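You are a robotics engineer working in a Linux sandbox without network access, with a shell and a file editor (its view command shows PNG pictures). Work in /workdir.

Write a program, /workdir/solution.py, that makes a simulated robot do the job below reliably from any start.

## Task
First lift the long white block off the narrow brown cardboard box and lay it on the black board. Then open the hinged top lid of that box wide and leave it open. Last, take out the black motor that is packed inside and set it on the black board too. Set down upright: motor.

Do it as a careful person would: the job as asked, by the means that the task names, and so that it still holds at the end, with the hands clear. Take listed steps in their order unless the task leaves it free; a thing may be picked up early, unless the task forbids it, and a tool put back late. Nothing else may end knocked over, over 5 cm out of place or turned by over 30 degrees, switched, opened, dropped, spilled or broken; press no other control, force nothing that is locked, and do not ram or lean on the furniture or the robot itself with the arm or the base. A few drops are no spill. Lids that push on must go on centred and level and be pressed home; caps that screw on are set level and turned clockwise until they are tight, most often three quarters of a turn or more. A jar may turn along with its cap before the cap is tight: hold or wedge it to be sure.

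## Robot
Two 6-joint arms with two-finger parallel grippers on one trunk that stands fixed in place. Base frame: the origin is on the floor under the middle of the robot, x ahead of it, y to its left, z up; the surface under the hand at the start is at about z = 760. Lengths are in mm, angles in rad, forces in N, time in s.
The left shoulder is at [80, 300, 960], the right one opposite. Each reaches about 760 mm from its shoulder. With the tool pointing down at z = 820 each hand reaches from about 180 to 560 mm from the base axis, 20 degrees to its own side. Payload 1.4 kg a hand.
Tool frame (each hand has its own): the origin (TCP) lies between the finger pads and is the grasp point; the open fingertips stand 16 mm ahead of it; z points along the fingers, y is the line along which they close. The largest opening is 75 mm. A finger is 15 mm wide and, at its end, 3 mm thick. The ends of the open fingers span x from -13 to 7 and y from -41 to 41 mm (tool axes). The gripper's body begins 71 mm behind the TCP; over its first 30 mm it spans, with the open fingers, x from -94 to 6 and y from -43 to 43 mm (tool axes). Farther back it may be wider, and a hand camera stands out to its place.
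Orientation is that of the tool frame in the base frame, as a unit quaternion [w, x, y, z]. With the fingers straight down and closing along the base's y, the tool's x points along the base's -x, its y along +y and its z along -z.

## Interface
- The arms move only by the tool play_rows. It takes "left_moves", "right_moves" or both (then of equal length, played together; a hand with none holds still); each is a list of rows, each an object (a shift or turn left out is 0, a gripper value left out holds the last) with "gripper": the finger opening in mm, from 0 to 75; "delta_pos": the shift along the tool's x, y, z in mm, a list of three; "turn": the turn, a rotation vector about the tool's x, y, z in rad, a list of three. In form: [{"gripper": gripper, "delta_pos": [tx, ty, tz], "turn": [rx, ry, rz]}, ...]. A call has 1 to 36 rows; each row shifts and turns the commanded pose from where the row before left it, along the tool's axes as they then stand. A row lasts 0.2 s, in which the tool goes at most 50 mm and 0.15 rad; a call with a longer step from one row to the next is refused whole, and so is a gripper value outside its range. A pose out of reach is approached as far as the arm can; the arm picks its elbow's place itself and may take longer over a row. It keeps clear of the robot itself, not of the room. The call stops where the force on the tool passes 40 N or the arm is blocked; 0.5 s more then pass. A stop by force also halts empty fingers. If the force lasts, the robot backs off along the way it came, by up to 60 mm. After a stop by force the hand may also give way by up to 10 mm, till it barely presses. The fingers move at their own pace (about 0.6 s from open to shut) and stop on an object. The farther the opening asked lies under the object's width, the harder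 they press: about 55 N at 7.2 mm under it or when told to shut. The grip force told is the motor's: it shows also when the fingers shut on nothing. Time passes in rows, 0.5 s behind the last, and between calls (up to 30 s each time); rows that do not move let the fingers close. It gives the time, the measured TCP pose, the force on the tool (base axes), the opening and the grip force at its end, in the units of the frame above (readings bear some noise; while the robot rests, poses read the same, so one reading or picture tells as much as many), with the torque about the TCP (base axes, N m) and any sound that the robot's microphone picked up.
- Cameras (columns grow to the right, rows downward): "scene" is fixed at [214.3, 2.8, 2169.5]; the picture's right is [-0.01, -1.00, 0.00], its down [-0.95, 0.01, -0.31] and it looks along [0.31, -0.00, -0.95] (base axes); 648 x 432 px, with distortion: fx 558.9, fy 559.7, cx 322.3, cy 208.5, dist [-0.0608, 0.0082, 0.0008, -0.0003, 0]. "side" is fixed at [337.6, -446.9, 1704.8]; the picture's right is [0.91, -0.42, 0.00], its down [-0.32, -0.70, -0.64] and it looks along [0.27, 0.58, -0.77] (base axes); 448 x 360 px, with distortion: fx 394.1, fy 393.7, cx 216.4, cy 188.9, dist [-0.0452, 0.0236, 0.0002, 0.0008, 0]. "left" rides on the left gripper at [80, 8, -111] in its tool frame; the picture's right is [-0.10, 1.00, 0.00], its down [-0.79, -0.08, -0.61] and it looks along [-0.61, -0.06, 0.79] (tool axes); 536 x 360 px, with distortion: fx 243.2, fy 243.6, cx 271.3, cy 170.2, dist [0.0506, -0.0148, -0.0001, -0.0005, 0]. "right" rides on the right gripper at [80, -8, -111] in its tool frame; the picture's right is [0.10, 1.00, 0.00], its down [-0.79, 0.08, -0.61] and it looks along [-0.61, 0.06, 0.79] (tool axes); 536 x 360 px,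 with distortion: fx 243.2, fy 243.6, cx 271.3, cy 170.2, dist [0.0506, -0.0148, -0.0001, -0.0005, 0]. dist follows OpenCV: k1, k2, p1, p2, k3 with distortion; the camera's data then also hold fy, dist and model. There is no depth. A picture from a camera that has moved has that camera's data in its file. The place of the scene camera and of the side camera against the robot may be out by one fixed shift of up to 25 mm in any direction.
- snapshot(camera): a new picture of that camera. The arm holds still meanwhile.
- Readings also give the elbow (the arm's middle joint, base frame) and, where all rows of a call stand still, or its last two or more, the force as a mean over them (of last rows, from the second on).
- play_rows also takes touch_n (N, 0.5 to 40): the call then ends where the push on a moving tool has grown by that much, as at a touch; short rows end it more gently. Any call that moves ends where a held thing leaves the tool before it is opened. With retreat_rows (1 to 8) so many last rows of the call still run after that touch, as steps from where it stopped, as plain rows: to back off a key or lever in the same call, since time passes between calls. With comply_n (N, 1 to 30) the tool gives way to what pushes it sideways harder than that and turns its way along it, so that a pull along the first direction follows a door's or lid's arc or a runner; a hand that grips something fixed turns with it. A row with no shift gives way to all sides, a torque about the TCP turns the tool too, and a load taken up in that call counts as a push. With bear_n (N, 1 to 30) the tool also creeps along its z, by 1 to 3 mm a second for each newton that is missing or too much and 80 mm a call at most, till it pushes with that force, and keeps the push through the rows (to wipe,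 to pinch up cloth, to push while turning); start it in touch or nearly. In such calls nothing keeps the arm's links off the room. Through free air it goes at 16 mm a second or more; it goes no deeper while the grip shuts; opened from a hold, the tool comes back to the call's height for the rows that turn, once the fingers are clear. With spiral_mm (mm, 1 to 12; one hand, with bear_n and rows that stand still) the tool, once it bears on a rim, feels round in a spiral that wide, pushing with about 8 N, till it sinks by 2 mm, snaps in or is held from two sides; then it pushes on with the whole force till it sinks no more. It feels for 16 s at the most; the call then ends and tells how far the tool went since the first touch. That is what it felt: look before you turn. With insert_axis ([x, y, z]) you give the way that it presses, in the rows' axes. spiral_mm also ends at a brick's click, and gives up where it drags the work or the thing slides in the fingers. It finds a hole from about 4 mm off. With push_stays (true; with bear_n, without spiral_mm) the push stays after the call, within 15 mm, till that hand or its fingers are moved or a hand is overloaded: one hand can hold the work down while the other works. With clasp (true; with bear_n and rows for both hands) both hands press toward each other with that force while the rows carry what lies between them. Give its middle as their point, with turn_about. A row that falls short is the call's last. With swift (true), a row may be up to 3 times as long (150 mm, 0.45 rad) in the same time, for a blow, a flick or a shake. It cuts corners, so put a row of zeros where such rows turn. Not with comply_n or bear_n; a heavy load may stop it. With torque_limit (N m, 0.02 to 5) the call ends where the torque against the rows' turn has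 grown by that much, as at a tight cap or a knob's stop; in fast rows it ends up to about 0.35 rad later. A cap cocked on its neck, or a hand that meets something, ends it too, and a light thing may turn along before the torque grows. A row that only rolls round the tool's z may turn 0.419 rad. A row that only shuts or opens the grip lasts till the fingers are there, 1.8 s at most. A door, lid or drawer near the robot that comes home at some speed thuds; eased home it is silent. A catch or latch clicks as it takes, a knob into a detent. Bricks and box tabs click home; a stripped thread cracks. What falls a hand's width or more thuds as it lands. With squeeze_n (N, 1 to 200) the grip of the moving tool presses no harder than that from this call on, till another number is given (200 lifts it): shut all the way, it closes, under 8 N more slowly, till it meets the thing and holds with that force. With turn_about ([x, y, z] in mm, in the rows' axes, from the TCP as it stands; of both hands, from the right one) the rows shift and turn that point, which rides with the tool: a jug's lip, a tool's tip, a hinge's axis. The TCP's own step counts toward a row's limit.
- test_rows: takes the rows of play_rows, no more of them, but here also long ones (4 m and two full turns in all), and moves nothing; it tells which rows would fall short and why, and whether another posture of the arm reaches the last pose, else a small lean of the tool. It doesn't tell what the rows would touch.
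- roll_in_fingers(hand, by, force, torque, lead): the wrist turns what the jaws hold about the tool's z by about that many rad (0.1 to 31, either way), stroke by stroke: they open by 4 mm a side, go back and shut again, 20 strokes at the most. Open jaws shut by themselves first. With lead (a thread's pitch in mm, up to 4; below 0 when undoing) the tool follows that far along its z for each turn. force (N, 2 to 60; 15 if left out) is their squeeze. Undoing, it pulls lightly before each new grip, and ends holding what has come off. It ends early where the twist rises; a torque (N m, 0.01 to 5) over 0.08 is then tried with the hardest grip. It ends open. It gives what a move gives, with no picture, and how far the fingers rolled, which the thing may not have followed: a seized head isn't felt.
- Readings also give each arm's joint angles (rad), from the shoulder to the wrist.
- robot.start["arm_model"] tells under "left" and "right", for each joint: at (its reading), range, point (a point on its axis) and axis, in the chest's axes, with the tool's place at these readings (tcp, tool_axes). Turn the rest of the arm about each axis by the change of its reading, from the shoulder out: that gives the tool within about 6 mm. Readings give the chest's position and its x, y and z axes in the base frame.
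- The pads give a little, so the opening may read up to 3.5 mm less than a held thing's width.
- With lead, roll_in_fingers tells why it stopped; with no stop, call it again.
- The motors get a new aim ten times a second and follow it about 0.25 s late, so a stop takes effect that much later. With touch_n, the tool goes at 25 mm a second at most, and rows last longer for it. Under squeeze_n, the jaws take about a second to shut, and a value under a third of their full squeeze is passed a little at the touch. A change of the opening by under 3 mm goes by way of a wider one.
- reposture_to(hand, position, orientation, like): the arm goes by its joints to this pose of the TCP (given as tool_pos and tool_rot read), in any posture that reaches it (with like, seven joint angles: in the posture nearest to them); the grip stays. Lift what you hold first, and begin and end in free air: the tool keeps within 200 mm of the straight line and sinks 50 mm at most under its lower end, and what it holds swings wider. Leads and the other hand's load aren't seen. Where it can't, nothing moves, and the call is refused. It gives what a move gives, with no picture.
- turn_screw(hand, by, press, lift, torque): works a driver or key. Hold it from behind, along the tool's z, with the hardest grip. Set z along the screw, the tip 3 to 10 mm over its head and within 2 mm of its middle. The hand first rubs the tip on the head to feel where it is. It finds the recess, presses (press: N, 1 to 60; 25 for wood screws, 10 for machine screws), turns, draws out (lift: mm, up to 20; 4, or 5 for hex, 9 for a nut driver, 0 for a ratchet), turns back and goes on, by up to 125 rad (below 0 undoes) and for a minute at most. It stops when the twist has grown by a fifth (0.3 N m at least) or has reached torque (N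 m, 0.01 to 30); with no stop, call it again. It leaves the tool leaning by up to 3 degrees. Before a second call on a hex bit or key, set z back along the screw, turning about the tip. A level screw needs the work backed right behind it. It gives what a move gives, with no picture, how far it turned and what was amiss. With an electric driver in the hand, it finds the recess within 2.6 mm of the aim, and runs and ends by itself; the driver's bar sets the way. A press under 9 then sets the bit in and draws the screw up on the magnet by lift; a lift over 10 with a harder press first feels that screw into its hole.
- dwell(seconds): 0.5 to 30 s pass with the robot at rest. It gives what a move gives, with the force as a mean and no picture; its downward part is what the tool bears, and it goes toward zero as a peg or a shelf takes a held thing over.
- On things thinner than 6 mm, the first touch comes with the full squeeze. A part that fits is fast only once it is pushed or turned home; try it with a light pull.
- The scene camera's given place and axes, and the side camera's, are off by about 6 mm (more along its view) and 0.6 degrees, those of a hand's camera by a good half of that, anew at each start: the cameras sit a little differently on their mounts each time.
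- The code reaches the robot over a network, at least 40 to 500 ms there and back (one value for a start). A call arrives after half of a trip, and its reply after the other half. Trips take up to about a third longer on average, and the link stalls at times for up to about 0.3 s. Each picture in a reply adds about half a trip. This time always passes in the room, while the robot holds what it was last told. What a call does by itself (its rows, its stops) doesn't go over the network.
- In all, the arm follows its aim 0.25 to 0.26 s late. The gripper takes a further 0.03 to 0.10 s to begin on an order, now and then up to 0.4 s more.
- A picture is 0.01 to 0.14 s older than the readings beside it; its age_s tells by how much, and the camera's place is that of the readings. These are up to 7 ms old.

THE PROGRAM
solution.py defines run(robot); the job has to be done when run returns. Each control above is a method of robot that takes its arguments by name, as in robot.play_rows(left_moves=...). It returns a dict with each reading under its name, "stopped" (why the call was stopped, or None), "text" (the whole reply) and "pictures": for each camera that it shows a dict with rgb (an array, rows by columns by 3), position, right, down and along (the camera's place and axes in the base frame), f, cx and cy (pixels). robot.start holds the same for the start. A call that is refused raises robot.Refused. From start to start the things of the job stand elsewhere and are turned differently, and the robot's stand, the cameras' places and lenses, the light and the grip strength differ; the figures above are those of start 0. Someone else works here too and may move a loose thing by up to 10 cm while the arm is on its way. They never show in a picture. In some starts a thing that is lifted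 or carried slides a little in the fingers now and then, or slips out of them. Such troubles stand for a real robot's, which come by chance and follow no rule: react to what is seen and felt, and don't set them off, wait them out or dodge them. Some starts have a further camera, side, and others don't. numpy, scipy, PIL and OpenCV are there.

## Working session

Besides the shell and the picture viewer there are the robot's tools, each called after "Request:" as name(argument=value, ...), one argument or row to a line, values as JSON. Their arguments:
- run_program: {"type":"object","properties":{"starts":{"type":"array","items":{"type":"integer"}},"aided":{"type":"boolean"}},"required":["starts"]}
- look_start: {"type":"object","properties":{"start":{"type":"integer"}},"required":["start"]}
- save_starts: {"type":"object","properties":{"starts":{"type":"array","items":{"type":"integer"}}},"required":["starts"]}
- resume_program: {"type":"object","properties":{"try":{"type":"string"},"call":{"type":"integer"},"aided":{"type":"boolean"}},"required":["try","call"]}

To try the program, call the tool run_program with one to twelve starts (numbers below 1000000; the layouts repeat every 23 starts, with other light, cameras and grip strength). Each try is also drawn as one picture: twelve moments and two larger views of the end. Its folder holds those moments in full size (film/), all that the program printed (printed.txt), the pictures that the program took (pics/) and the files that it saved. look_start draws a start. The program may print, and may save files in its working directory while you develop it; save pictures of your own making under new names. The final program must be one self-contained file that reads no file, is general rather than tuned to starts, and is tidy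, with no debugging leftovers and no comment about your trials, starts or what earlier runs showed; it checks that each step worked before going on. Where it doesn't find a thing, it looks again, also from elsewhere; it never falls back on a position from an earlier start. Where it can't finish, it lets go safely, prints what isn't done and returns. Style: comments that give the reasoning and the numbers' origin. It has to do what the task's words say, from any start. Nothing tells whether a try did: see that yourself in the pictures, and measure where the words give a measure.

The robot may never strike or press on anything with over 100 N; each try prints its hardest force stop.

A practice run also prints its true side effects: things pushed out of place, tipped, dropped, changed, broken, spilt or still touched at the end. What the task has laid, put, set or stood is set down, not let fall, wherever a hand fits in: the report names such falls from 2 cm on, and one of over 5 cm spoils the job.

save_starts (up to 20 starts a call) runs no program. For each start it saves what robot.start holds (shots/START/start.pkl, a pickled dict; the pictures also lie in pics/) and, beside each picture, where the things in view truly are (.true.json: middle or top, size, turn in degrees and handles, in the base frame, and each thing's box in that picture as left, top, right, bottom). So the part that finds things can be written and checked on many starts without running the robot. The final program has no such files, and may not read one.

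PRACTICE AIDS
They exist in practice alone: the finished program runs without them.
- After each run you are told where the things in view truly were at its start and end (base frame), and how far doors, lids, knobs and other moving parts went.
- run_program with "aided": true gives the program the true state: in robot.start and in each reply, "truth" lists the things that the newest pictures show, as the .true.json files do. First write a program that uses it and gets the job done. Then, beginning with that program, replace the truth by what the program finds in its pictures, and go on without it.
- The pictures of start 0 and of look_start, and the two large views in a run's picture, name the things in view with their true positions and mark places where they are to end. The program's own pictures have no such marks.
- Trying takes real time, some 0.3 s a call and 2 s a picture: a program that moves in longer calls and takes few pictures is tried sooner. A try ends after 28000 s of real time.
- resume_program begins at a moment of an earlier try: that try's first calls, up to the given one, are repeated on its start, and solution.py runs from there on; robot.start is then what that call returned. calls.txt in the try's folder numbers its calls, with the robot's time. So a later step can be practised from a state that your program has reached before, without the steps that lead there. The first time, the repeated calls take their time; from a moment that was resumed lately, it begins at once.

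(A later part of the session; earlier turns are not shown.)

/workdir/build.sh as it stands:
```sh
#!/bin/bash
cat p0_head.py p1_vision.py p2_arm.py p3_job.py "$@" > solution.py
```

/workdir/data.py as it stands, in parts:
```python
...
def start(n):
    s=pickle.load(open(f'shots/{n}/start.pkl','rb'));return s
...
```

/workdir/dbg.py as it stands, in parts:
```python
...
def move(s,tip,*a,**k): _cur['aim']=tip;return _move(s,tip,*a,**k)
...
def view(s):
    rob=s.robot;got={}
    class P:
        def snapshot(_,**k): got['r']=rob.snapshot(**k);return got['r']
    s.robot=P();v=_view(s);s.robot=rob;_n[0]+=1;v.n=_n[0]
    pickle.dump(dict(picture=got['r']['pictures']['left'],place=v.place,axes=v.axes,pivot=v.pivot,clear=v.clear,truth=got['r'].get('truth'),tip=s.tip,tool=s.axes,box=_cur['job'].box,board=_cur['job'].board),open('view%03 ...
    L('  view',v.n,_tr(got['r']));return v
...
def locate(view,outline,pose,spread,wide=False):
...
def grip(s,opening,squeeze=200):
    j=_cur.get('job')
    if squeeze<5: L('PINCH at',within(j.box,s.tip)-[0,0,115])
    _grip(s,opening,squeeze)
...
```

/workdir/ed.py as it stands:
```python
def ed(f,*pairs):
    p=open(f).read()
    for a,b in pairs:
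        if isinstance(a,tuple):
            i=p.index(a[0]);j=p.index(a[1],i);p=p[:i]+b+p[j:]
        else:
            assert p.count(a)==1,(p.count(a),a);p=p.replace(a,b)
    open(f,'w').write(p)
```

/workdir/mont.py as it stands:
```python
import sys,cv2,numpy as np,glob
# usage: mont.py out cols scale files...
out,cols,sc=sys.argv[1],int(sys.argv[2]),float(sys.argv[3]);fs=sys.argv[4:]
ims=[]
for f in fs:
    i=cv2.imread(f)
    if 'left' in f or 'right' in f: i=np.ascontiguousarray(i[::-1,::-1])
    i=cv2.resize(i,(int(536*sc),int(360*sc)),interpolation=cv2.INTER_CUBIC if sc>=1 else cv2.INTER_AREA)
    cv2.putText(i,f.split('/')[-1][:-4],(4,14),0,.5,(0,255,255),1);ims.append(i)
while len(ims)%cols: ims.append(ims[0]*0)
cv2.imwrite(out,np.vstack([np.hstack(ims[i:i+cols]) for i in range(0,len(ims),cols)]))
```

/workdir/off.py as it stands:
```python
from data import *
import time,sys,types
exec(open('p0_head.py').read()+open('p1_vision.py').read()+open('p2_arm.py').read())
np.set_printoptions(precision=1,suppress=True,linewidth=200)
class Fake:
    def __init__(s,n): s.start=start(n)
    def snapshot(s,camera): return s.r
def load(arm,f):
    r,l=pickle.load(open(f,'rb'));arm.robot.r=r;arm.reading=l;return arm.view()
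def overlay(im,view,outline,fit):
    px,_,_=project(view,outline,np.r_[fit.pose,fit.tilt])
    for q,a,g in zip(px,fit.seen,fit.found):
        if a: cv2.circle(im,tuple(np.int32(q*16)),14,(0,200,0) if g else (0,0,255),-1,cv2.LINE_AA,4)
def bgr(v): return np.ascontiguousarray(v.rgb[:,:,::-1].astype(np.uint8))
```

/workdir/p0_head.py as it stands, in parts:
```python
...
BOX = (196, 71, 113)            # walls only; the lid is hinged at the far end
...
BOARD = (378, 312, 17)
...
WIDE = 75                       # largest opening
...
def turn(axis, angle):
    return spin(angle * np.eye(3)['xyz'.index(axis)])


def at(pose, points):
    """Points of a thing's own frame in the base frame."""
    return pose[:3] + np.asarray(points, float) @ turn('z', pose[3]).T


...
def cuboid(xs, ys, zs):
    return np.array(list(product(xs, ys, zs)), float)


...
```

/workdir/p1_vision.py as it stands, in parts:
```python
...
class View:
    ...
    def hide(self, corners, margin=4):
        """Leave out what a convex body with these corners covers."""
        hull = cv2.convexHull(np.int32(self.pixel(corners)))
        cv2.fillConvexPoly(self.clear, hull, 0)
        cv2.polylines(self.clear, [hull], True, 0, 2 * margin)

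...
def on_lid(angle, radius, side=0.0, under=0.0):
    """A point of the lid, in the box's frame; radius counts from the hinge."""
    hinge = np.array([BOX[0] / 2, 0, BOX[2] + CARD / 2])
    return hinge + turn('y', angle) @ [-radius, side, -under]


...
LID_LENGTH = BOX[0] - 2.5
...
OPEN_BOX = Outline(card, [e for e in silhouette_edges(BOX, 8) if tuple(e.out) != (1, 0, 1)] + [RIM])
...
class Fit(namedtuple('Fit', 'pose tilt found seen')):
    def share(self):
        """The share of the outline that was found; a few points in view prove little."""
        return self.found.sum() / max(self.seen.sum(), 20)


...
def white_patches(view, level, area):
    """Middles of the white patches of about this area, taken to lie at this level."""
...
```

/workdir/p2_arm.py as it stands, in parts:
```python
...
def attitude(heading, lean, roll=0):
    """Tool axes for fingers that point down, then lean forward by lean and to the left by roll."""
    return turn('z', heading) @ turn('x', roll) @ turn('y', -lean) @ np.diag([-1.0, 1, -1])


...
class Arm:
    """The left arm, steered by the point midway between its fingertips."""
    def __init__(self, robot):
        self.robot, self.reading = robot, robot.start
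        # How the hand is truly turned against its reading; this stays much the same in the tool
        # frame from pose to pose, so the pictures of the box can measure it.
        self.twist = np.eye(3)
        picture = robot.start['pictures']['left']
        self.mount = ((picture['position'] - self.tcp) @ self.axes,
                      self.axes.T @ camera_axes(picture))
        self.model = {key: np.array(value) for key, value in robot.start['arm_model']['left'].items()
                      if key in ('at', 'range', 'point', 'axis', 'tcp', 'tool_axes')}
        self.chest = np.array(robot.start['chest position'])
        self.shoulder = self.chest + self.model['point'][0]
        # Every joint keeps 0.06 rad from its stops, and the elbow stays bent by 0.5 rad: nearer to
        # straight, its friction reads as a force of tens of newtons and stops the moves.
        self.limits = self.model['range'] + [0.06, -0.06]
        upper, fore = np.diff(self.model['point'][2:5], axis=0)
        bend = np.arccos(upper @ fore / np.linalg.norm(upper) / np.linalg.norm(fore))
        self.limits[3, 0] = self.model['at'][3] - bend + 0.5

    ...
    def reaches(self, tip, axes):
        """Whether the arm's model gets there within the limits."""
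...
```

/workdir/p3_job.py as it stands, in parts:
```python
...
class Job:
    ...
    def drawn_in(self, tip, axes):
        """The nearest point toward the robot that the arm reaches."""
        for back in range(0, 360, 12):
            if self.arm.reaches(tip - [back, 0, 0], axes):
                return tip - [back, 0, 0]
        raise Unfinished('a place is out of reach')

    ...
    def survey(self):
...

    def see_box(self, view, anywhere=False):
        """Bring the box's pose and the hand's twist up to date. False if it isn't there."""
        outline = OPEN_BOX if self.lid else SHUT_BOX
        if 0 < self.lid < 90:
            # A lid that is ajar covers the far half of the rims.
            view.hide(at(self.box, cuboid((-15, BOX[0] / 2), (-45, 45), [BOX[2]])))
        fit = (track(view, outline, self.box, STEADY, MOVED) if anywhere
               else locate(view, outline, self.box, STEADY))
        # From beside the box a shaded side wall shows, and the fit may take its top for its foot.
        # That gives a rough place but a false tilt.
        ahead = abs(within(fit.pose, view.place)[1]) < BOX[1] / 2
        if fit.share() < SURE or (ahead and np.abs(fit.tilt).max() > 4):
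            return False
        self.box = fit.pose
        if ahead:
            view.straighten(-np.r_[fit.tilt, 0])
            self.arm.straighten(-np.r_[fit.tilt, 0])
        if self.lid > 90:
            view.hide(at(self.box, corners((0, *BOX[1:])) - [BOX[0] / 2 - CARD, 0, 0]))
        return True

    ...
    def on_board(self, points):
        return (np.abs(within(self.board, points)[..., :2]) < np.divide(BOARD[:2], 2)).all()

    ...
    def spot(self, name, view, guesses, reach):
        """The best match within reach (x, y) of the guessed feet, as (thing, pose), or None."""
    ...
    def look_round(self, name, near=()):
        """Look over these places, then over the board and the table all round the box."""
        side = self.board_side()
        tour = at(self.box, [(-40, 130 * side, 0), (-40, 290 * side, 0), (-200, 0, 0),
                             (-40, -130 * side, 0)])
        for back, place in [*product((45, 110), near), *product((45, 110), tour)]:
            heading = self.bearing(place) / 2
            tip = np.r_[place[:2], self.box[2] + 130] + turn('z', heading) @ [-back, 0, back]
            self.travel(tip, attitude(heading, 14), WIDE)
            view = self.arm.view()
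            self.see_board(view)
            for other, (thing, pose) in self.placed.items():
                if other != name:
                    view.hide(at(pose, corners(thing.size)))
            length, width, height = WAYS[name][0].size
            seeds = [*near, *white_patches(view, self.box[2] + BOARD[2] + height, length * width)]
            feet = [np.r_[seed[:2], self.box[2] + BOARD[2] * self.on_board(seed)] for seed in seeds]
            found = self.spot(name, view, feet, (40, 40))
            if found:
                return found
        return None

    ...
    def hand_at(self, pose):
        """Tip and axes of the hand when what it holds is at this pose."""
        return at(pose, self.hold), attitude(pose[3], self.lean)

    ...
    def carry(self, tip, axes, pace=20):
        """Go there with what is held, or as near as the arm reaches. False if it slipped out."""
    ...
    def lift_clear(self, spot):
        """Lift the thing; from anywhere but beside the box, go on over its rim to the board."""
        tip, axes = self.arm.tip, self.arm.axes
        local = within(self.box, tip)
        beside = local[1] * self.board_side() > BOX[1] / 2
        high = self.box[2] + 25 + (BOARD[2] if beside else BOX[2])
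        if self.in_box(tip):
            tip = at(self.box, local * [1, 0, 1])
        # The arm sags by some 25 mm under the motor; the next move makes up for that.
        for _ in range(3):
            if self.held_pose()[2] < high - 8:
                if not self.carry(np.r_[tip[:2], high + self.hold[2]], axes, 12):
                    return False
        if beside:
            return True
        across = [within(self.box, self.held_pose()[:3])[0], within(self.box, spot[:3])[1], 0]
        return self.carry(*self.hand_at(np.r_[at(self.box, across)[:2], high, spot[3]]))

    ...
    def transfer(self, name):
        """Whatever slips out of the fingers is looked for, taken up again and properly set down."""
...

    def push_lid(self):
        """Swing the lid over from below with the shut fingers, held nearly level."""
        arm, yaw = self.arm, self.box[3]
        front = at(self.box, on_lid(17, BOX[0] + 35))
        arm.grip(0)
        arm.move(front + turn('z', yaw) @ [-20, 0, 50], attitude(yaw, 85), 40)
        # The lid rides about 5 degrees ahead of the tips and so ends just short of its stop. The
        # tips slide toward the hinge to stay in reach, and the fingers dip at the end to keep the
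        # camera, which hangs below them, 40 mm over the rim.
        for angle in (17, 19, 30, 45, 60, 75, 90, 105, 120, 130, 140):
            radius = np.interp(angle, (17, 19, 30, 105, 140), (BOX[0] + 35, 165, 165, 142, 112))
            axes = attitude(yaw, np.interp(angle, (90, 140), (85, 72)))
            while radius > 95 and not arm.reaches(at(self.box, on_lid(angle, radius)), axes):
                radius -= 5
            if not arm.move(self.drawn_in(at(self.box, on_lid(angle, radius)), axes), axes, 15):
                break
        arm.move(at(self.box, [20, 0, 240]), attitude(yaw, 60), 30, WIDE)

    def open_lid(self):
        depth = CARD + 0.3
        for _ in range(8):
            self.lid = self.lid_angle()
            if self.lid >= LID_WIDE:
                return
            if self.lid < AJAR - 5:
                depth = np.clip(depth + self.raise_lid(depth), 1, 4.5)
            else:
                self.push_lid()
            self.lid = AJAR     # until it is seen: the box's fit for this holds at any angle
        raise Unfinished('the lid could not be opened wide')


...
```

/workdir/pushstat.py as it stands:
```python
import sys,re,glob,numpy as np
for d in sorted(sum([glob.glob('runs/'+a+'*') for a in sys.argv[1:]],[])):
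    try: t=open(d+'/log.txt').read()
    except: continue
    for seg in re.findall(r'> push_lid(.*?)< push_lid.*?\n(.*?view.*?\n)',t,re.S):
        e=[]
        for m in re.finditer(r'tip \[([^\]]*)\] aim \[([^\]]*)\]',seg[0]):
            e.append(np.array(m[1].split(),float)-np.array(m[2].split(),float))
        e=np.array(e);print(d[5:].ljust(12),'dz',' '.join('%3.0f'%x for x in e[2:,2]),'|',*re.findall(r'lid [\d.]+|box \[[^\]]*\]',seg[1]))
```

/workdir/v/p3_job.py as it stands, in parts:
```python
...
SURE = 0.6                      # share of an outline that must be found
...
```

View /workdir/v/a.png

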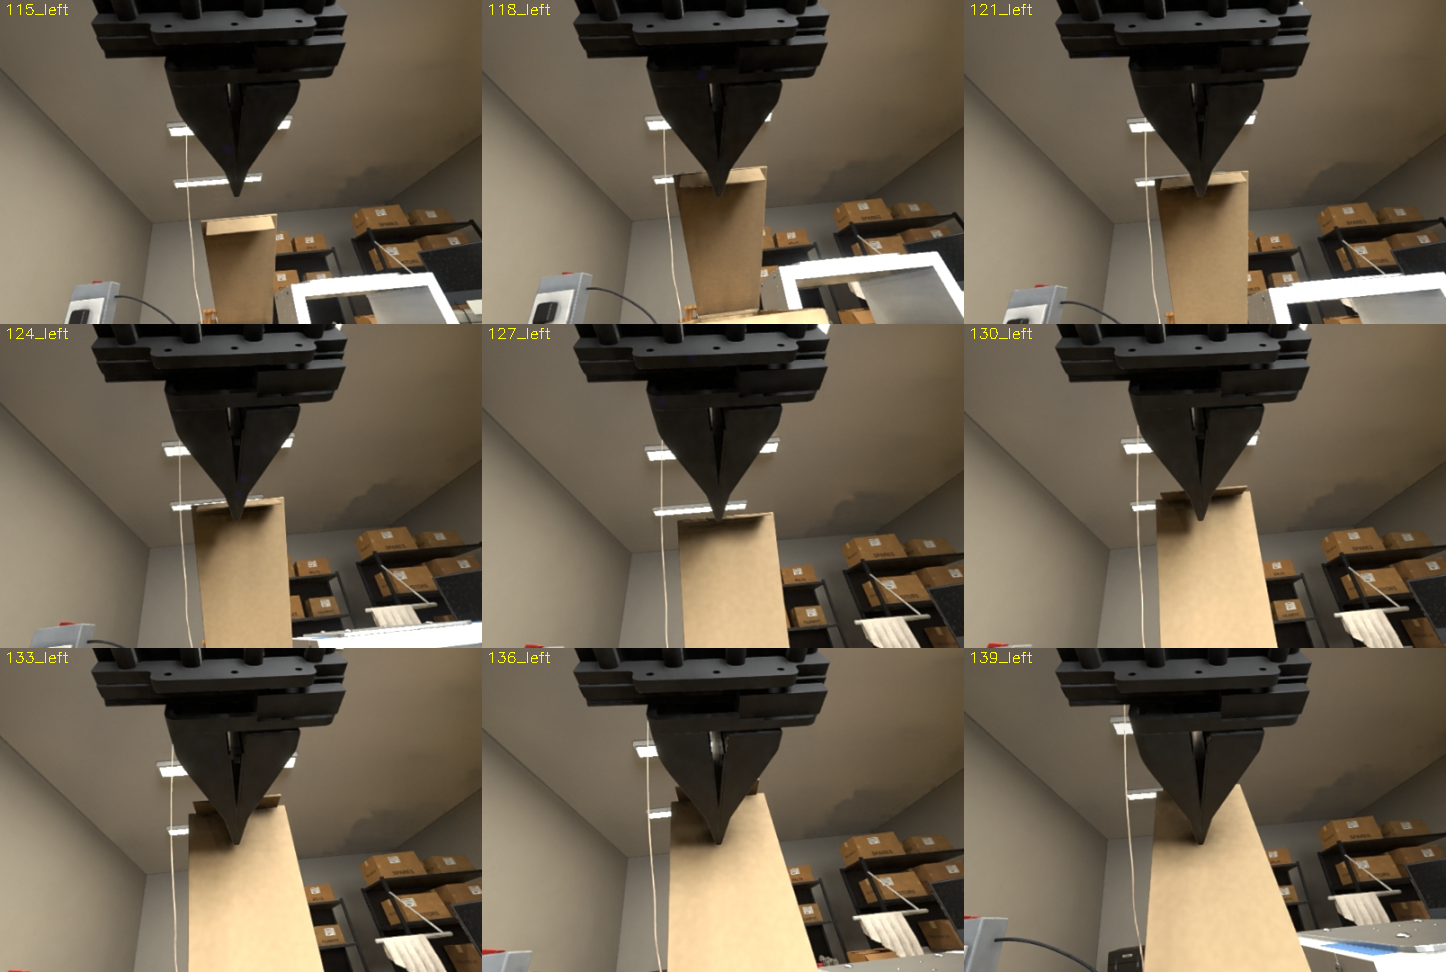

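```bash
cd /workdir && python3 - <<'E'
import pickle,numpy as np
s=pickle.load(open('shots/3/start.pkl','rb'));print(np.round(s['arm_model']['left']['range'],2).tolist())
from ed import ed
ed('p3_job.py',(("    def push_lid(self):","    def open_lid(self):"),'''    def push_lid(self):
        """Swing the lid over from below with the shut fingers, held nearly level.

        The hand is rolled a quarter turn. That puts the fingers' slim side under the lid's flap
        and takes the camera, which would hang below them, away from the rim.
        """
        arm = self.arm
        axes = attitude(self.box[3], 85) @ turn('z', -90)
        arm.grip(0)
        for height in (90, 35):
            arm.move(at(self.box, [-BOX[0] / 2 - 40, 0, BOX[2] + height]), axes, 30)
        # The tips keep 45 mm from the lid's end, or more where that is needed to stay in reach.
        # They end 10 degrees short of its stop, where a push would shift the box instead.
        for angle in (14, 30, 45, 60, 75, 90, 105, 120, 130, 140):
            radius = np.interp(angle, (90, 140), (LID_LENGTH - 45, 125))
            while radius > 95 and not arm.reaches(at(self.box, on_lid(angle, radius)), axes):
                radius -= 5
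            if not arm.move(self.drawn_in(at(self.box, on_lid(angle, radius)), axes), axes, 15):
                break
        # The first of these moves also takes off whatever strain the push has left in the arm.
        arm.move(arm.tip + turn('z', self.box[3]) @ [-50, 0, 40], axes)
        arm.move(at(self.box, [-60, 0, BOX[2] + 140]), attitude(self.box[3], 45), 40, WIDE)

'''),
("""        return self.carry(*self.hand_at(np.r_[at(self.box, across)[:2], high, spot[3]]))""",
"""        return self.carry(*self.hand_at(np.r_[at(self.box, across)[:2], high, spot[3]]), 45)"""),
("""            seeds = [*near, *white_patches(view, self.box[2] + BOARD[2] + height, length * width)]
""","""            patches = white_patches(view, self.box[2] + BOARD[2] + height, length * width)
            # Other white things lie farther off than a fall from the box can take it.
            seeds = [*near, *(patch for patch in patches if self.on_board(patch)
                              or np.linalg.norm(patch - self.box[:3]) < 260)]
"""))
E
./build.sh dbg.py; python3 -c "import solution"
```

```text
[[-2.58, 3.02], [-1.54, 2.06], [0.0, 0.0], [0.03, 3.05], [-1.54, 1.54], [0.03, 3.11], [-2.06, 2.06]]
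```

Request:
run_program(
  starts=[3,12,17,2],
  aided=true,
)

```text
start 3: the program ran to its end; ended at 205 s after 140 calls; force stops 0; side effects: none; picture: runs/025_start3/film.png
truly, at the start (base frame, mm): white block middle [579.0, 170.0, 883.0]; black board middle [492.0, -97.0, 768.0], turned -3.0 degrees; cardboard box lid middle [588.0, 160.0, 874.0], turned to -0.0 degrees (shut 0.0, open 150.0); yellow sticky flag middle [465.0, -195.0, 777.0], turned 174.0 degrees; yellow sticky flag middle [524.0, -318.0, 760.0], turned 138.0 degrees; yellow sticky flag middle [483.0, -131.0, 779.0], turned -93.0 degrees; flat usb plug middle [466.0, 456.0, 764.0], turned -5.0 degrees; small screwdriver middle [563.0, -394.0, 767.0], turned -53.0 degrees; usb lead middle [616.0, 304.0, 764.0]; cardboard box middle [591.0, 160.0, 816.0], turned 90.0 degrees; eraser middle [450.0, -520.0, 766.0], turned -110.0 degrees; data plug middle [562.0, 456.0, 764.0], turned 30.0 degrees; driver bit middle [629.0, -398.0, 763.0], turned -88.0 degrees; sticky note pad middle [610.0, -439.0, 769.0], turned -70.0 degrees; yellow pencil middle [664.0, -426.0, 764.0], turned -92.0 degrees; data lead middle [717.0, 243.0, 766.0]
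truly, at the end (base frame, mm): white block middle [519.0, -27.0, 785.0]; black board middle [492.0, -97.0, 768.0], turned -3.0 degrees; cardboard box lid middle [756.0, 160.0, 949.0], turned to 132.1 degrees (shut 0.0, open 150.0); long stepper motor middle [406.0, -15.0, 810.0], turned 91.0 degrees; eraser middle [450.0, -520.0, 766.0], turned -110.0 degrees; flat usb plug middle [466.0, 456.0, 764.0], turned -5.0 degrees; marker pen middle [460.0, -650.0, 769.0], turned -78.0 degrees; cardboard box middle [590.0, 160.0, 816.0], turned 90.0 degrees; data plug middle [562.0, 456.0, 764.0], turned 30.0 degrees; usb lead middle [616.0, 304.0, 764.0]; yellow sticky flag middle [524.0, -318.0, 760.0], turned 138.0 degrees; sticky note pad middle [610.0, -439.0, 769.0], turned -70.0 degrees; small screwdriver middle [563.0, -394.0, 767.0], turned -53.0 degrees; driver bit middle [629.0, -398.0, 763.0], turned -88.0 degrees; sponge middle [470.0, -820.0, 776.0]; yellow jar lid middle [711.0, -494.0, 844.0], turned -90.0 degrees
truly, parts that move: cardboard box lid turns from 0 (shut) to 150 (open) degrees: -0 at the start, -0 to 132.1 on the way, 132.1 at the end; jog button slides from 0 (shut) to 3 (open) mm: -0 at the start, -0 to -0 on the way, -0 at the end; red stop knob slides from 0 (shut) to 7 (open) mm: 0 at the start, 0 to 0 on the way, 0 at the end; self test button slides from 0 (shut) to 2 (open) mm: -0 at the start, -0 to -0 on the way, -0 at the end; home button slides from 0 (shut) to 2 (open) mm: -0 at the start, -0 to -0 on the way, -0 at the end; clear button slides from 0 (shut) to 2 (open) mm: -0 at the start, -0 to -0 on the way, -0 at the end; control box power switch turns from -9 (shut) to 9 (open) degrees: 9 at the start, 9 to 9 on the way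, 9 at the end

start 12: the program ran to its end; ended at 153 s after 108 calls; force stops 0; side effects: carton was pushed out of place; picture: runs/025_start12/film.png
truly, at the start (base frame, mm): white block middle [613.0, 160.0, 883.0]; black board middle [487.0, -99.0, 768.0], turned 87.0 degrees; cardboard box lid middle [588.0, 160.0, 874.0], turned to -0.0 degrees (shut 0.0, open 150.0); yellow sticky flag middle [524.0, -318.0, 760.0], turned 138.0 degrees; flat usb plug middle [466.0, 456.0, 764.0], turned -5.0 degrees; small screwdriver middle [563.0, -394.0, 767.0], turned -53.0 degrees; eraser middle [450.0, -520.0, 766.0], turned -110.0 degrees; cardboard box middle [591.0, 160.0, 816.0], turned 90.0 degrees; usb lead middle [616.0, 304.0, 764.0]; yellow sticky flag middle [521.0, -108.0, 779.0], turned -3.0 degrees; data plug middle [562.0, 456.0, 764.0], turned 30.0 degrees; driver bit middle [629.0, -398.0, 763.0], turned -88.0 degrees; sticky note pad middle [610.0, -439.0, 769.0], turned -70.0 degrees; yellow sticky flag middle [585.0, -126.0, 777.0], turned -96.0 degrees; yellow pencil middle [664.0, -426.0, 764.0], turned -92.0 degrees; data lead middle [717.0, 243.0, 766.0]
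truly, at the end (base frame, mm): white block middle [547.0, 15.0, 785.0]; black board middle [487.0, -99.0, 768.0], turned 87.0 degrees; cardboard box lid middle [759.0, 147.0, 910.0], turned to 20.9 degrees (shut 0.0, open 150.0); long stepper motor middle [755.0, 148.0, 796.0], turned 78.0 degrees; eraser middle [450.0, -520.0, 766.0], turned -110.0 degrees; flat usb plug middle [466.0, 456.0, 764.0], turned -5.0 degrees; marker pen middle [460.0, -650.0, 769.0], turned -78.0 degrees; usb lead middle [617.0, 303.0, 764.0]; data plug middle [588.0, 418.0, 764.0], turned 36.0 degrees; yellow sticky flag middle [524.0, -318.0, 760.0], turned 138.0 degrees; sticky note pad middle [610.0, -439.0, 769.0], turned -70.0 degrees; small screwdriver middle [563.0, -394.0, 767.0], turned -53.0 degrees; sponge middle [470.0, -820.0, 776.0]; driver bit middle [629.0, -398.0, 763.0], turned -88.0 degrees; jog button middle [630.0, 570.0, 803.0], slid to -0.0 (shut 0.0, open 3.0); yellow jar lid middle [711.0, -494.0, 844.0], turned -90.0 degrees
truly, parts that move: cardboard box lid turns from 0 (shut) to 150 (open) degrees: -0 at the start, -0 to 56.5 on the way, 20.9 at the end; jog button slides from 0 (shut) to 3 (open) mm: -0 at the start, -0 to -0 on the way, -0 at the end; self test button slides from 0 (shut) to 2 (open) mm: -0 at the start, -0 to -0 on the way, -0 at the end; control box power switch turns from -9 (shut) to 9 (open) degrees: 9 at the start, 9 to 9 on the way, 9 at the end; home button slides from 0 (shut) to 2 (open) mm: -0 at the start, -0 to -0 on the way, -0 at the end; clear button slides from 0 (shut) to 2 (open) mm: -0 at the start, -0 to -0 on the way, -0 at the end
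Not done: the lid wide open, the motor upright on the board (a place is out of reach).

start 17: the program ran to its end; ended at 170 s after 137 calls; force stops 0; side effects: none; picture: runs/025_start17/film.png
truly, at the start (base frame, mm): white block middle [623.0, 152.0, 883.0]; black board middle [584.0, -76.0, 768.0], turned -92.0 degrees; cardboard box lid middle [588.0, 160.0, 874.0], turned to -0.0 degrees (shut 0.0, open 150.0); yellow sticky flag middle [524.0, -318.0, 760.0], turned 138.0 degrees; flat usb plug middle [466.0, 456.0, 764.0], turned -5.0 degrees; small screwdriver middle [563.0, -394.0, 767.0], turned -53.0 degrees; cardboard box middle [591.0, 160.0, 816.0], turned 90.0 degrees; eraser middle [450.0, -520.0, 766.0], turned -110.0 degrees; usb lead middle [616.0, 304.0, 764.0]; data plug middle [562.0, 456.0, 764.0], turned 30.0 degrees; driver bit middle [629.0, -398.0, 763.0], turned -88.0 degrees; sticky note pad middle [610.0, -439.0, 769.0], turned -70.0 degrees; yellow sticky flag middle [485.0, -52.0, 777.0], turned 85.0 degrees; yellow sticky flag middle [549.0, -69.0, 779.0], turned 178.0 degrees; yellow pencil middle [664.0, -426.0, 764.0], turned -92.0 degrees; data lead middle [717.0, 243.0, 766.0]
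truly, at the end (base frame, mm): white block middle [588.0, 25.0, 785.0]; black board middle [584.0, -77.0, 768.0], turned -92.0 degrees; cardboard box lid middle [758.0, 159.0, 947.0], turned to 134.1 degrees (shut 0.0, open 150.0); long stepper motor middle [494.0, 35.0, 810.0], turned 89.0 degrees; eraser middle [450.0, -520.0, 766.0], turned -110.0 degrees; flat usb plug middle [466.0, 456.0, 764.0], turned -5.0 degrees; marker pen middle [460.0, -650.0, 769.0], turned -78.0 degrees; cardboard box middle [589.0, 161.0, 816.0], turned 89.0 degrees; data plug middle [562.0, 456.0, 764.0], turned 30.0 degrees; usb lead middle [616.0, 304.0, 764.0]; yellow sticky flag middle [524.0, -318.0, 760.0], turned 138.0 degrees; sticky note pad middle [610.0, -439.0, 769.0], turned -70.0 degrees; small screwdriver middle [563.0, -394.0, 767.0], turned -53.0 degrees; driver bit middle [629.0, -398.0, 763.0], turned -88.0 degrees; yellow jar lid middle [711.0, -494.0, 844.0], turned -90.0 degrees; yellow pencil middle [664.0, -426.0, 764.0], turned -92.0 degrees
truly, parts that move: cardboard box lid turns from 0 (shut) to 150 (open) degrees: -0 at the start, -0 to 134.1 on the way, 134.1 at the end; jog button slides from 0 (shut) to 3 (open) mm: -0 at the start, -0 to -0 on the way, -0 at the end; red stop knob slides from 0 (shut) to 7 (open) mm: 0 at the start, 0 to 0 on the way, 0 at the end; self test button slides from 0 (shut) to 2 (open) mm: -0 at the start, -0 to -0 on the way, -0 at the end; home button slides from 0 (shut) to 2 (open) mm: -0 at the start, -0 to -0 on the way, -0 at the end; control box power switch turns from -9 (shut) to 9 (open) degrees: 9 at the start, 9 to 9 on the way, 9 at the end; clear button slides from 0 (shut) to 2 (open) mm: -0 at the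 start, -0 to -0 on the way, -0 at the end

start 2: the program ran to its end; ended at 153 s after 133 calls; force stops 0; side effects: none; picture: runs/025_start2/film.png
truly, at the start (base frame, mm): white block middle [617.0, 151.0, 883.0]; black board middle [584.0, -76.0, 768.0], turned -92.0 degrees; cardboard box lid middle [588.0, 160.0, 874.0], turned to -0.0 degrees (shut 0.0, open 150.0); yellow sticky flag middle [524.0, -318.0, 760.0], turned 138.0 degrees; flat usb plug middle [466.0, 456.0, 764.0], turned -5.0 degrees; small screwdriver middle [563.0, -394.0, 767.0], turned -53.0 degrees; usb lead middle [616.0, 304.0, 764.0]; cardboard box middle [591.0, 160.0, 816.0], turned 90.0 degrees; data plug middle [562.0, 456.0, 764.0], turned 30.0 degrees; eraser middle [450.0, -520.0, 766.0], turned -110.0 degrees; driver bit middle [629.0, -398.0, 763.0], turned -88.0 degrees; sticky note pad middle [610.0, -439.0, 769.0], turned -70.0 degrees; yellow sticky flag middle [485.0, -52.0, 777.0], turned 85.0 degrees; yellow sticky flag middle [549.0, -69.0, 779.0], turned 178.0 degrees; yellow pencil middle [664.0, -426.0, 764.0], turned -92.0 degrees; data lead middle [717.0, 243.0, 766.0]
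truly, at the end (base frame, mm): white block middle [596.0, 39.0, 785.0]; black board middle [584.0, -77.0, 768.0], turned -92.0 degrees; cardboard box lid middle [772.0, 161.0, 925.0], turned to 150.0 degrees (shut 0.0, open 150.0); long stepper motor middle [491.0, 47.0, 810.0], turned 93.0 degrees; eraser middle [450.0, -520.0, 766.0], turned -110.0 degrees; flat usb plug middle [466.0, 456.0, 764.0], turned -5.0 degrees; marker pen middle [460.0, -650.0, 769.0], turned -78.0 degrees; cardboard box middle [587.0, 160.0, 816.0], turned 90.0 degrees; data plug middle [562.0, 456.0, 764.0], turned 30.0 degrees; usb lead middle [616.0, 304.0, 764.0]; yellow sticky flag middle [524.0, -318.0, 760.0], turned 138.0 degrees; small screwdriver middle [563.0, -394.0, 767.0], turned -53.0 degrees; sticky note pad middle [610.0, -439.0, 769.0], turned -70.0 degrees; driver bit middle [629.0, -398.0, 763.0], turned -88.0 degrees; yellow jar lid middle [711.0, -494.0, 844.0], turned -90.0 degrees; yellow pencil middle [664.0, -426.0, 764.0], turned -92.0 degrees
truly, parts that move: cardboard box lid turns from 0 (shut) to 150 (open) degrees: -0 at the start, -0 to 150 on the way, 150 at the end; jog button slides from 0 (shut) to 3 (open) mm: -0 at the start, -0 to -0 on the way, -0 at the end; red stop knob slides from 0 (shut) to 7 (open) mm: 0 at the start, 0 to 0 on the way, 0 at the end; self test button slides from 0 (shut) to 2 (open) mm: -0 at the start, -0 to -0 on the way, -0 at the end; control box power switch turns from -9 (shut) to 9 (open) degrees: 9 at the start, 9 to 9 on the way, 9 at the end; home button slides from 0 (shut) to 2 (open) mm: -0 at the start, -0 to -0 on the way, -0 at the end; clear button slides from 0 (shut) to 2 (open) mm: -0 at the start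, -0 to -0 on the way, -0 at the end
```

```bash
cd /workdir && python3 pushstat.py 025; awk '/> raise_lid/{f=1} f' runs/025_start12/log.txt | sed 's/block.*| lid/lid/' | grep -v "^> \|^< gape" | cut -c1-150 | tail -62 | head -52; python3 mont.py v/a.png 3 0.9 runs/025_start12/film/{08,09,10}*.png $(ls runs/025_start12/ov*_left.jpg | tail -5 | head -3)
```

```text
025_start12  dz  21  -9  -4   5   4   6  33 -35  -4   1 -14  -2 | lid 20.9 box [756,148,816]
025_start17  dz   5 -11  -2   1  12   1   0   0   1  -0 -14  -3 | lid 134 box [589,161,816]
025_start2   dz   7 -13  -2   5   7   2   0   1   1   8 -27  -4 | lid 150 box [587,160,816]
025_start3   dz  19  -7  -2   7   6   1  -1   0   0  -1 -12  -1 | lid 131.9 box [590,160,816]
  view 18 lid -0 | box [591,160,816] 90 0
     fit ['SHUT_BOX']  [590.7 164.6 754.9   0.8] [-0.1  0.1] 0.98 105
   t89 mv 1 tip [511.9 163.7 872.7] aim [510.8 162.5 868.8] lean 22 bend 56 F [-1  0  0] op 74.9  
   t90 mv 1 tip [513.1 162.7 872. ] aim [511.9 163.7 869.7] lean 22 bend 56 F [ 0 -1  1] op 74.9  
   t91 mv 1 tip [513.3 162.8 869.7] aim [513.1 162.7 869. ] lean 22 bend 57 F [0 0 1] op 74.9  
   t92 mv 1 tip [513.2 162.  869.5] aim [513.3 162.8 868.2] lean 22 bend 57 F [0 1 1] op 74.9  
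   t93 mv 1 tip [513.8 161.9 869.3] aim [513.2 162.  868.1] lean 22 bend 57 F [0 0 2] op 74.9  
   t94 mv 1 tip [512.8 161.8 867.2] aim [513.8 161.9 868.1] lean 22 bend 57 F [-4  2  1] op 74.9  
   t95 mv 1 tip [513.  162.1 867.4] aim [512.8 161.8 869.2] lean 22 bend 57 F [-2  1  1] op 74.9  
  view 19 lid -0 | box [591,160,816] 90 0
     fit ['SHUT_BOX']  [591.4 164.8 755.9   0.8] [-0.1 -0. ] 0.98 102
PINCH at [-78.4  -1.6  -3.5]
   t97 grip 1 tip [512.7 162.3 867.3] aim None lean 22 bend 57 F [-5  1  1] op 70.1  
< pinch_lid True
   t99 mv 5 tip [512.9 164.3 895.9] aim [516.3 163.7 906.7] lean 21 bend 50 F [-6  1 -3] op 70.4  
  view 20 lid 9.1 | motor [589,160,796] 90 0 | box [589,160,816] 90 0
   t102 mv 8 tip [534.7 165.7 953.4] aim [533.1 164.  953. ] lean 21 bend 15 F [ 4 -1  2] op 70.4  
  view 21 lid 33.6 | motor [588,159,796] 89 0 | box [588,159,816] 89 0
   t104 grip 1 tip [533.4 163.6 952.2] aim None lean 21 bend 16 F [-2  0 -2] op 75.0  
   t105 mv 4 tip [494.5 160.7 978.8] aim [488.4 163.  982.2] lean 22 bend 36 F [ 6 -2  1] op 75.0  
< raise_lid 1
   t106 mv 1 tip [462.1 165.1 999.1] aim [464.4 163.2 990.9] lean 16 bend 30 F [ 7 -2  4] op 75.0  
  view 22 lid 26.3 | motor [588,159,796] 89 0 | box [587,159,816] 89 0
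     fit ['OPEN_BOX']  [588.9 164.9 758.1   0.2] [0.4 0.2] 1.00 65
< lid_angle 27
   t108 grip 1 tip [461.  164.4 997.3] aim None lean 16 bend 31 F [ 2  0 -1] op 0.2  
   t113 mv 18 tip [450.6 165.9 963. ] aim [450.9 164.4 961.1] lean 85 bend 150 F [ 3  0 -1] op 0.2  
   t114 mv 2 tip [448.5 165.1 923.3] aim [450.9 164.4 906.1] lean 83 bend 151 F [2 1 5] op 0.2  
   t116 mv 7 tip [543.5 161.5 929.1] aim [542.8 164.7 908. ] lean 88 bend 129 F [-3 -1  2] op 0.2  
   t118 mv 2 tip [559.6 165.  937.7] aim [558.3 164.8 946.4] lean 84 bend 125 F [-2  0 -6] op 0.2  
   t119 mv 4 tip [581.3 164.5 973. ] aim [581.9 164.9 977.1] lean 84 bend 119 F [ 0 -1 -4] op 0.2  
   t121 mv 3 tip [ 612.1  166.5 1005.7] aim [ 612.6  165.  1000.7] lean 86 bend 110 F [-6  0  1] op 0.2  
   t122 mv 3 tip [ 647.8  166.3 1019.2] aim [ 648.4  165.2 1015.6] lean 85 bend 99 F [-5  1  1] op 0.2  
   t124 mv 3 tip [ 688.5  163.7 1026.2] aim [ 686.9  165.3 1020.6] lean 86 bend 87 F [-7  1  1] op 0.2  
   t125 mv 3 tip [ 722.7  162.1 1041.5] aim [ 723.5  165.5 1008.7] lean 89 bend 76 F [-9  2  4] op 0.2  
   t127 mv 5 tip [748.  167.2 953.8] aim [754.1 165.6 988.5] lean 81 bend 68 F [-2  0  1] op 0.2  
   t128 mv 2 tip [769.  167.8 968. ] aim [770.3 165.6 971.5] lean 84 bend 61 F [-9  2  2] op 0.2  
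   t130 mv 2 tip [782.1 165.5 953.4] aim [782.6 165.7 952.5] lean 85 bend 56 F [-12   2   2] op 0.2  
   t131 mv 3 tip [737.7 168.1 979.2] aim [732.1 165.3 993.4] lean 84 bend 73 F [2 0 0] op 0.2  
   t135 mv 16 tip [ 527.9  164.5 1008.6] aim [ 528.9  164.7 1011.1] lean 45 bend 63 F [-4  1 -4] op 75.1  
< push_lid None
   t137 mv 5 tip [447.8 165.2 999.9] aim [449.9 164.5 993.1] lean 17 bend 39 F [-6  2 -3] op 75.1  
  view 23 lid 20.9 | motor [755,148,796] 78 0 | box [756,148,816] 78 0
     fit ['OPEN_BOX']  [583.3 156.8 756.8   0. ] [-1.6  0.9] 0.18 67
     fit ['OPEN_BOX'] W [669.  190.2 756.1 -21.1] [1.1 1.2] 0.24 66
   t140 mv 1 tip [449.6 163.1 993.9] aim [449.9 164.5 993.1] lean 16 bend 38 F [-9  1 -5] op 75.1  
  view 24 lid 20.9 | motor [755,148,796] 78 0 | box [756,148,816] 78 0
     fit ['OPEN_BOX']  [582.9 157.5 757.6   0.2] [-1.5  0.8] 0.16 67
     fit ['OPEN_BOX'] W [654.5 189.3 757.  -18.7] [1.1 0.5] 0.24 67
   t144 mv 2 tip [ 409.4  161.5 1020.6] aim [ 401.9  164.2 1023.1] lean 15 bend 44 F [ 8 -2  5] op 75.1  
  view 25 lid 20.9 | motor [755,148,796] 78 0
     fit ['OPEN_BOX']  [583.2 158.2 756.2   0.6] [-2.1  1.4] 0.19 69
```

View /workdir/v/a.png

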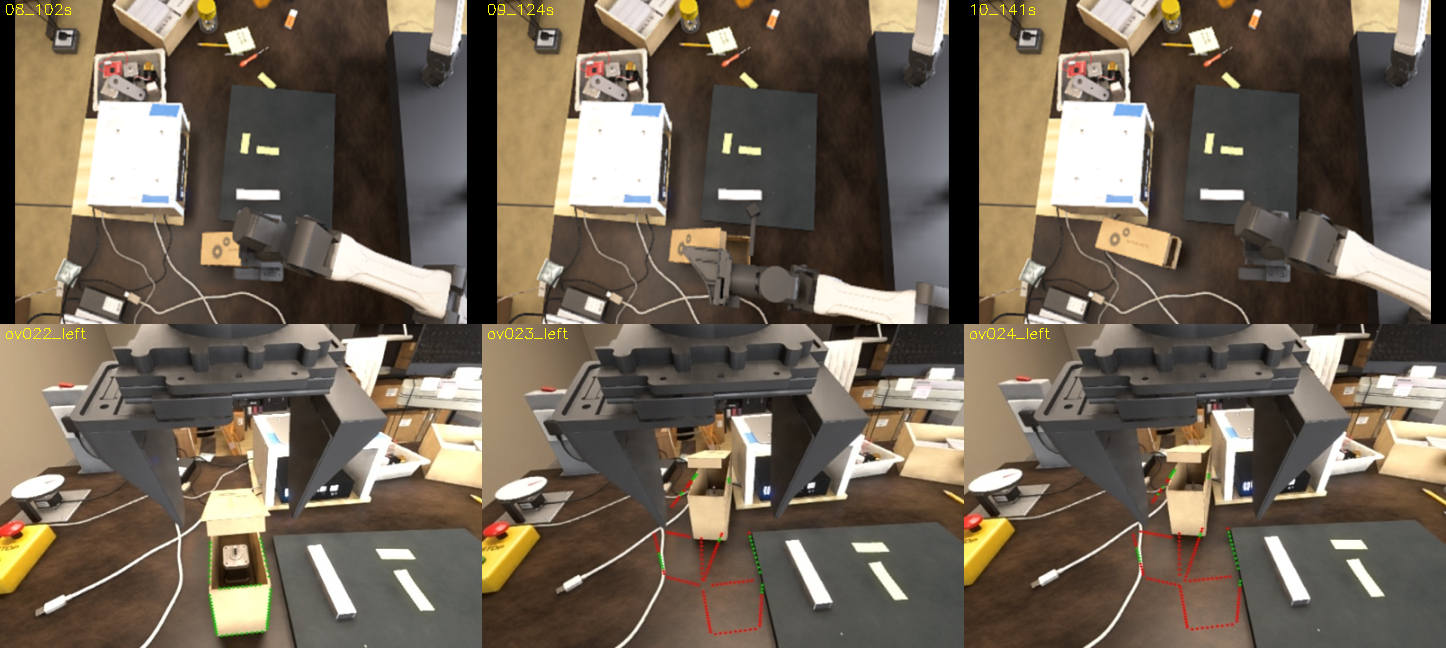

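```bash
cd /workdir && python3 - <<'E'
from ed import ed
ed('p3_job.py',(("    def push_lid(self):","    def open_lid(self):"),'''    def push_lid(self):
        """Swing the lid over from below with the shut fingers, held nearly level.

        The hand is rolled a quarter turn. That puts the fingers' slim side under the lid's flap
        and takes the camera, which would hang below them, away from the rim.
        """
        arm, box = self.arm, self.box
        # The wrist can't bend up further than this close to the robot.
        axes = attitude(box[3], 65) @ turn('z', -90)
        arm.grip(0)
        for height in (90, 45):
            arm.move(at(box, [-BOX[0] / 2 - 45, 0, BOX[2] + height]), axes)
        # Turning the hand so far changes the readings' error by up to 20 mm.
        fit = locate(self.below_lid(arm.view()), OPEN_BOX, box, (25, 25, 25, 3, 3), True)
        if fit.share() > SURE:
            box = fit.pose
        arm.move(at(box, [-BOX[0] / 2 - 25, 0, BOX[2] + 28]), axes, 15)
        # The tips keep 45 mm from the lid's end, or more where that is needed to stay in reach.
        # They end 10 degrees short of its stop, where a push would shift the box instead.
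        for angle in (12, 30, 45, 60, 75, 90, 105, 120, 130, 140):
            radius = np.interp(angle, (90, 140), (LID_LENGTH - 45, 125))
            axes = attitude(box[3], np.interp(angle, (12, 75), (65, 80))) @ turn('z', -90)
            while radius > 95 and not arm.reaches(at(box, on_lid(angle, radius)), axes):
                radius -= 5
            if not arm.move(self.drawn_in(at(box, on_lid(angle, radius)), axes), axes, 15):
                break
        # The first of these moves also takes off whatever strain the push has left in the arm.
        arm.move(arm.tip + turn('z', box[3]) @ [-50, 0, 40])
        arm.move(at(box, [-60, 0, BOX[2] + 140]), attitude(box[3], 45), 40, WIDE)

'''),
("""    def see_box(self, view, anywhere=False):""",'''    def below_lid(self, view):
        """A lid that is ajar covers the far half of the rims."""
        if 0 < self.lid < 90:
            view.hide(at(self.box, cuboid((-15, BOX[0] / 2), (-45, 45), [BOX[2]])))
        return view

    def see_box(self, view, anywhere=False):'''),
("""        if 0 < self.lid < 90:
            # A lid that is ajar covers the far half of the rims.
            view.hide(at(self.box, cuboid((-15, BOX[0] / 2), (-45, 45), [BOX[2]])))
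        fit = (track""","""        self.below_lid(view)
        fit = (track"""))
E
cat > x6.py <<'E'

def run(robot):
    job=Job(robot);_cur['job']=job
    job.survey();job.transfer('block');job.open_lid()
E
./build.sh dbg.py x6.py; python3 - <<'E'
from off import *
exec(open('p3_job.py').read())
a=Arm(Fake(12))
for lean in (85,75,70,65,60):
    print(lean,[a.reaches(np.array([x,165,z]),attitude(0,lean)@turn('z',-90)) for x,z in((448,960),(448,915),(468,900),(545,900),(560,945))])
E
```

```text
85 [np.True_, np.False_, np.False_, np.False_, np.True_]
75 [np.True_, np.True_, np.True_, np.True_, np.True_]
70 [np.True_, np.True_, np.True_, np.True_, np.True_]
65 [np.True_, np.True_, np.True_, np.True_, np.True_]
60 [np.True_, np.True_, np.True_, np.True_, np.True_]
```

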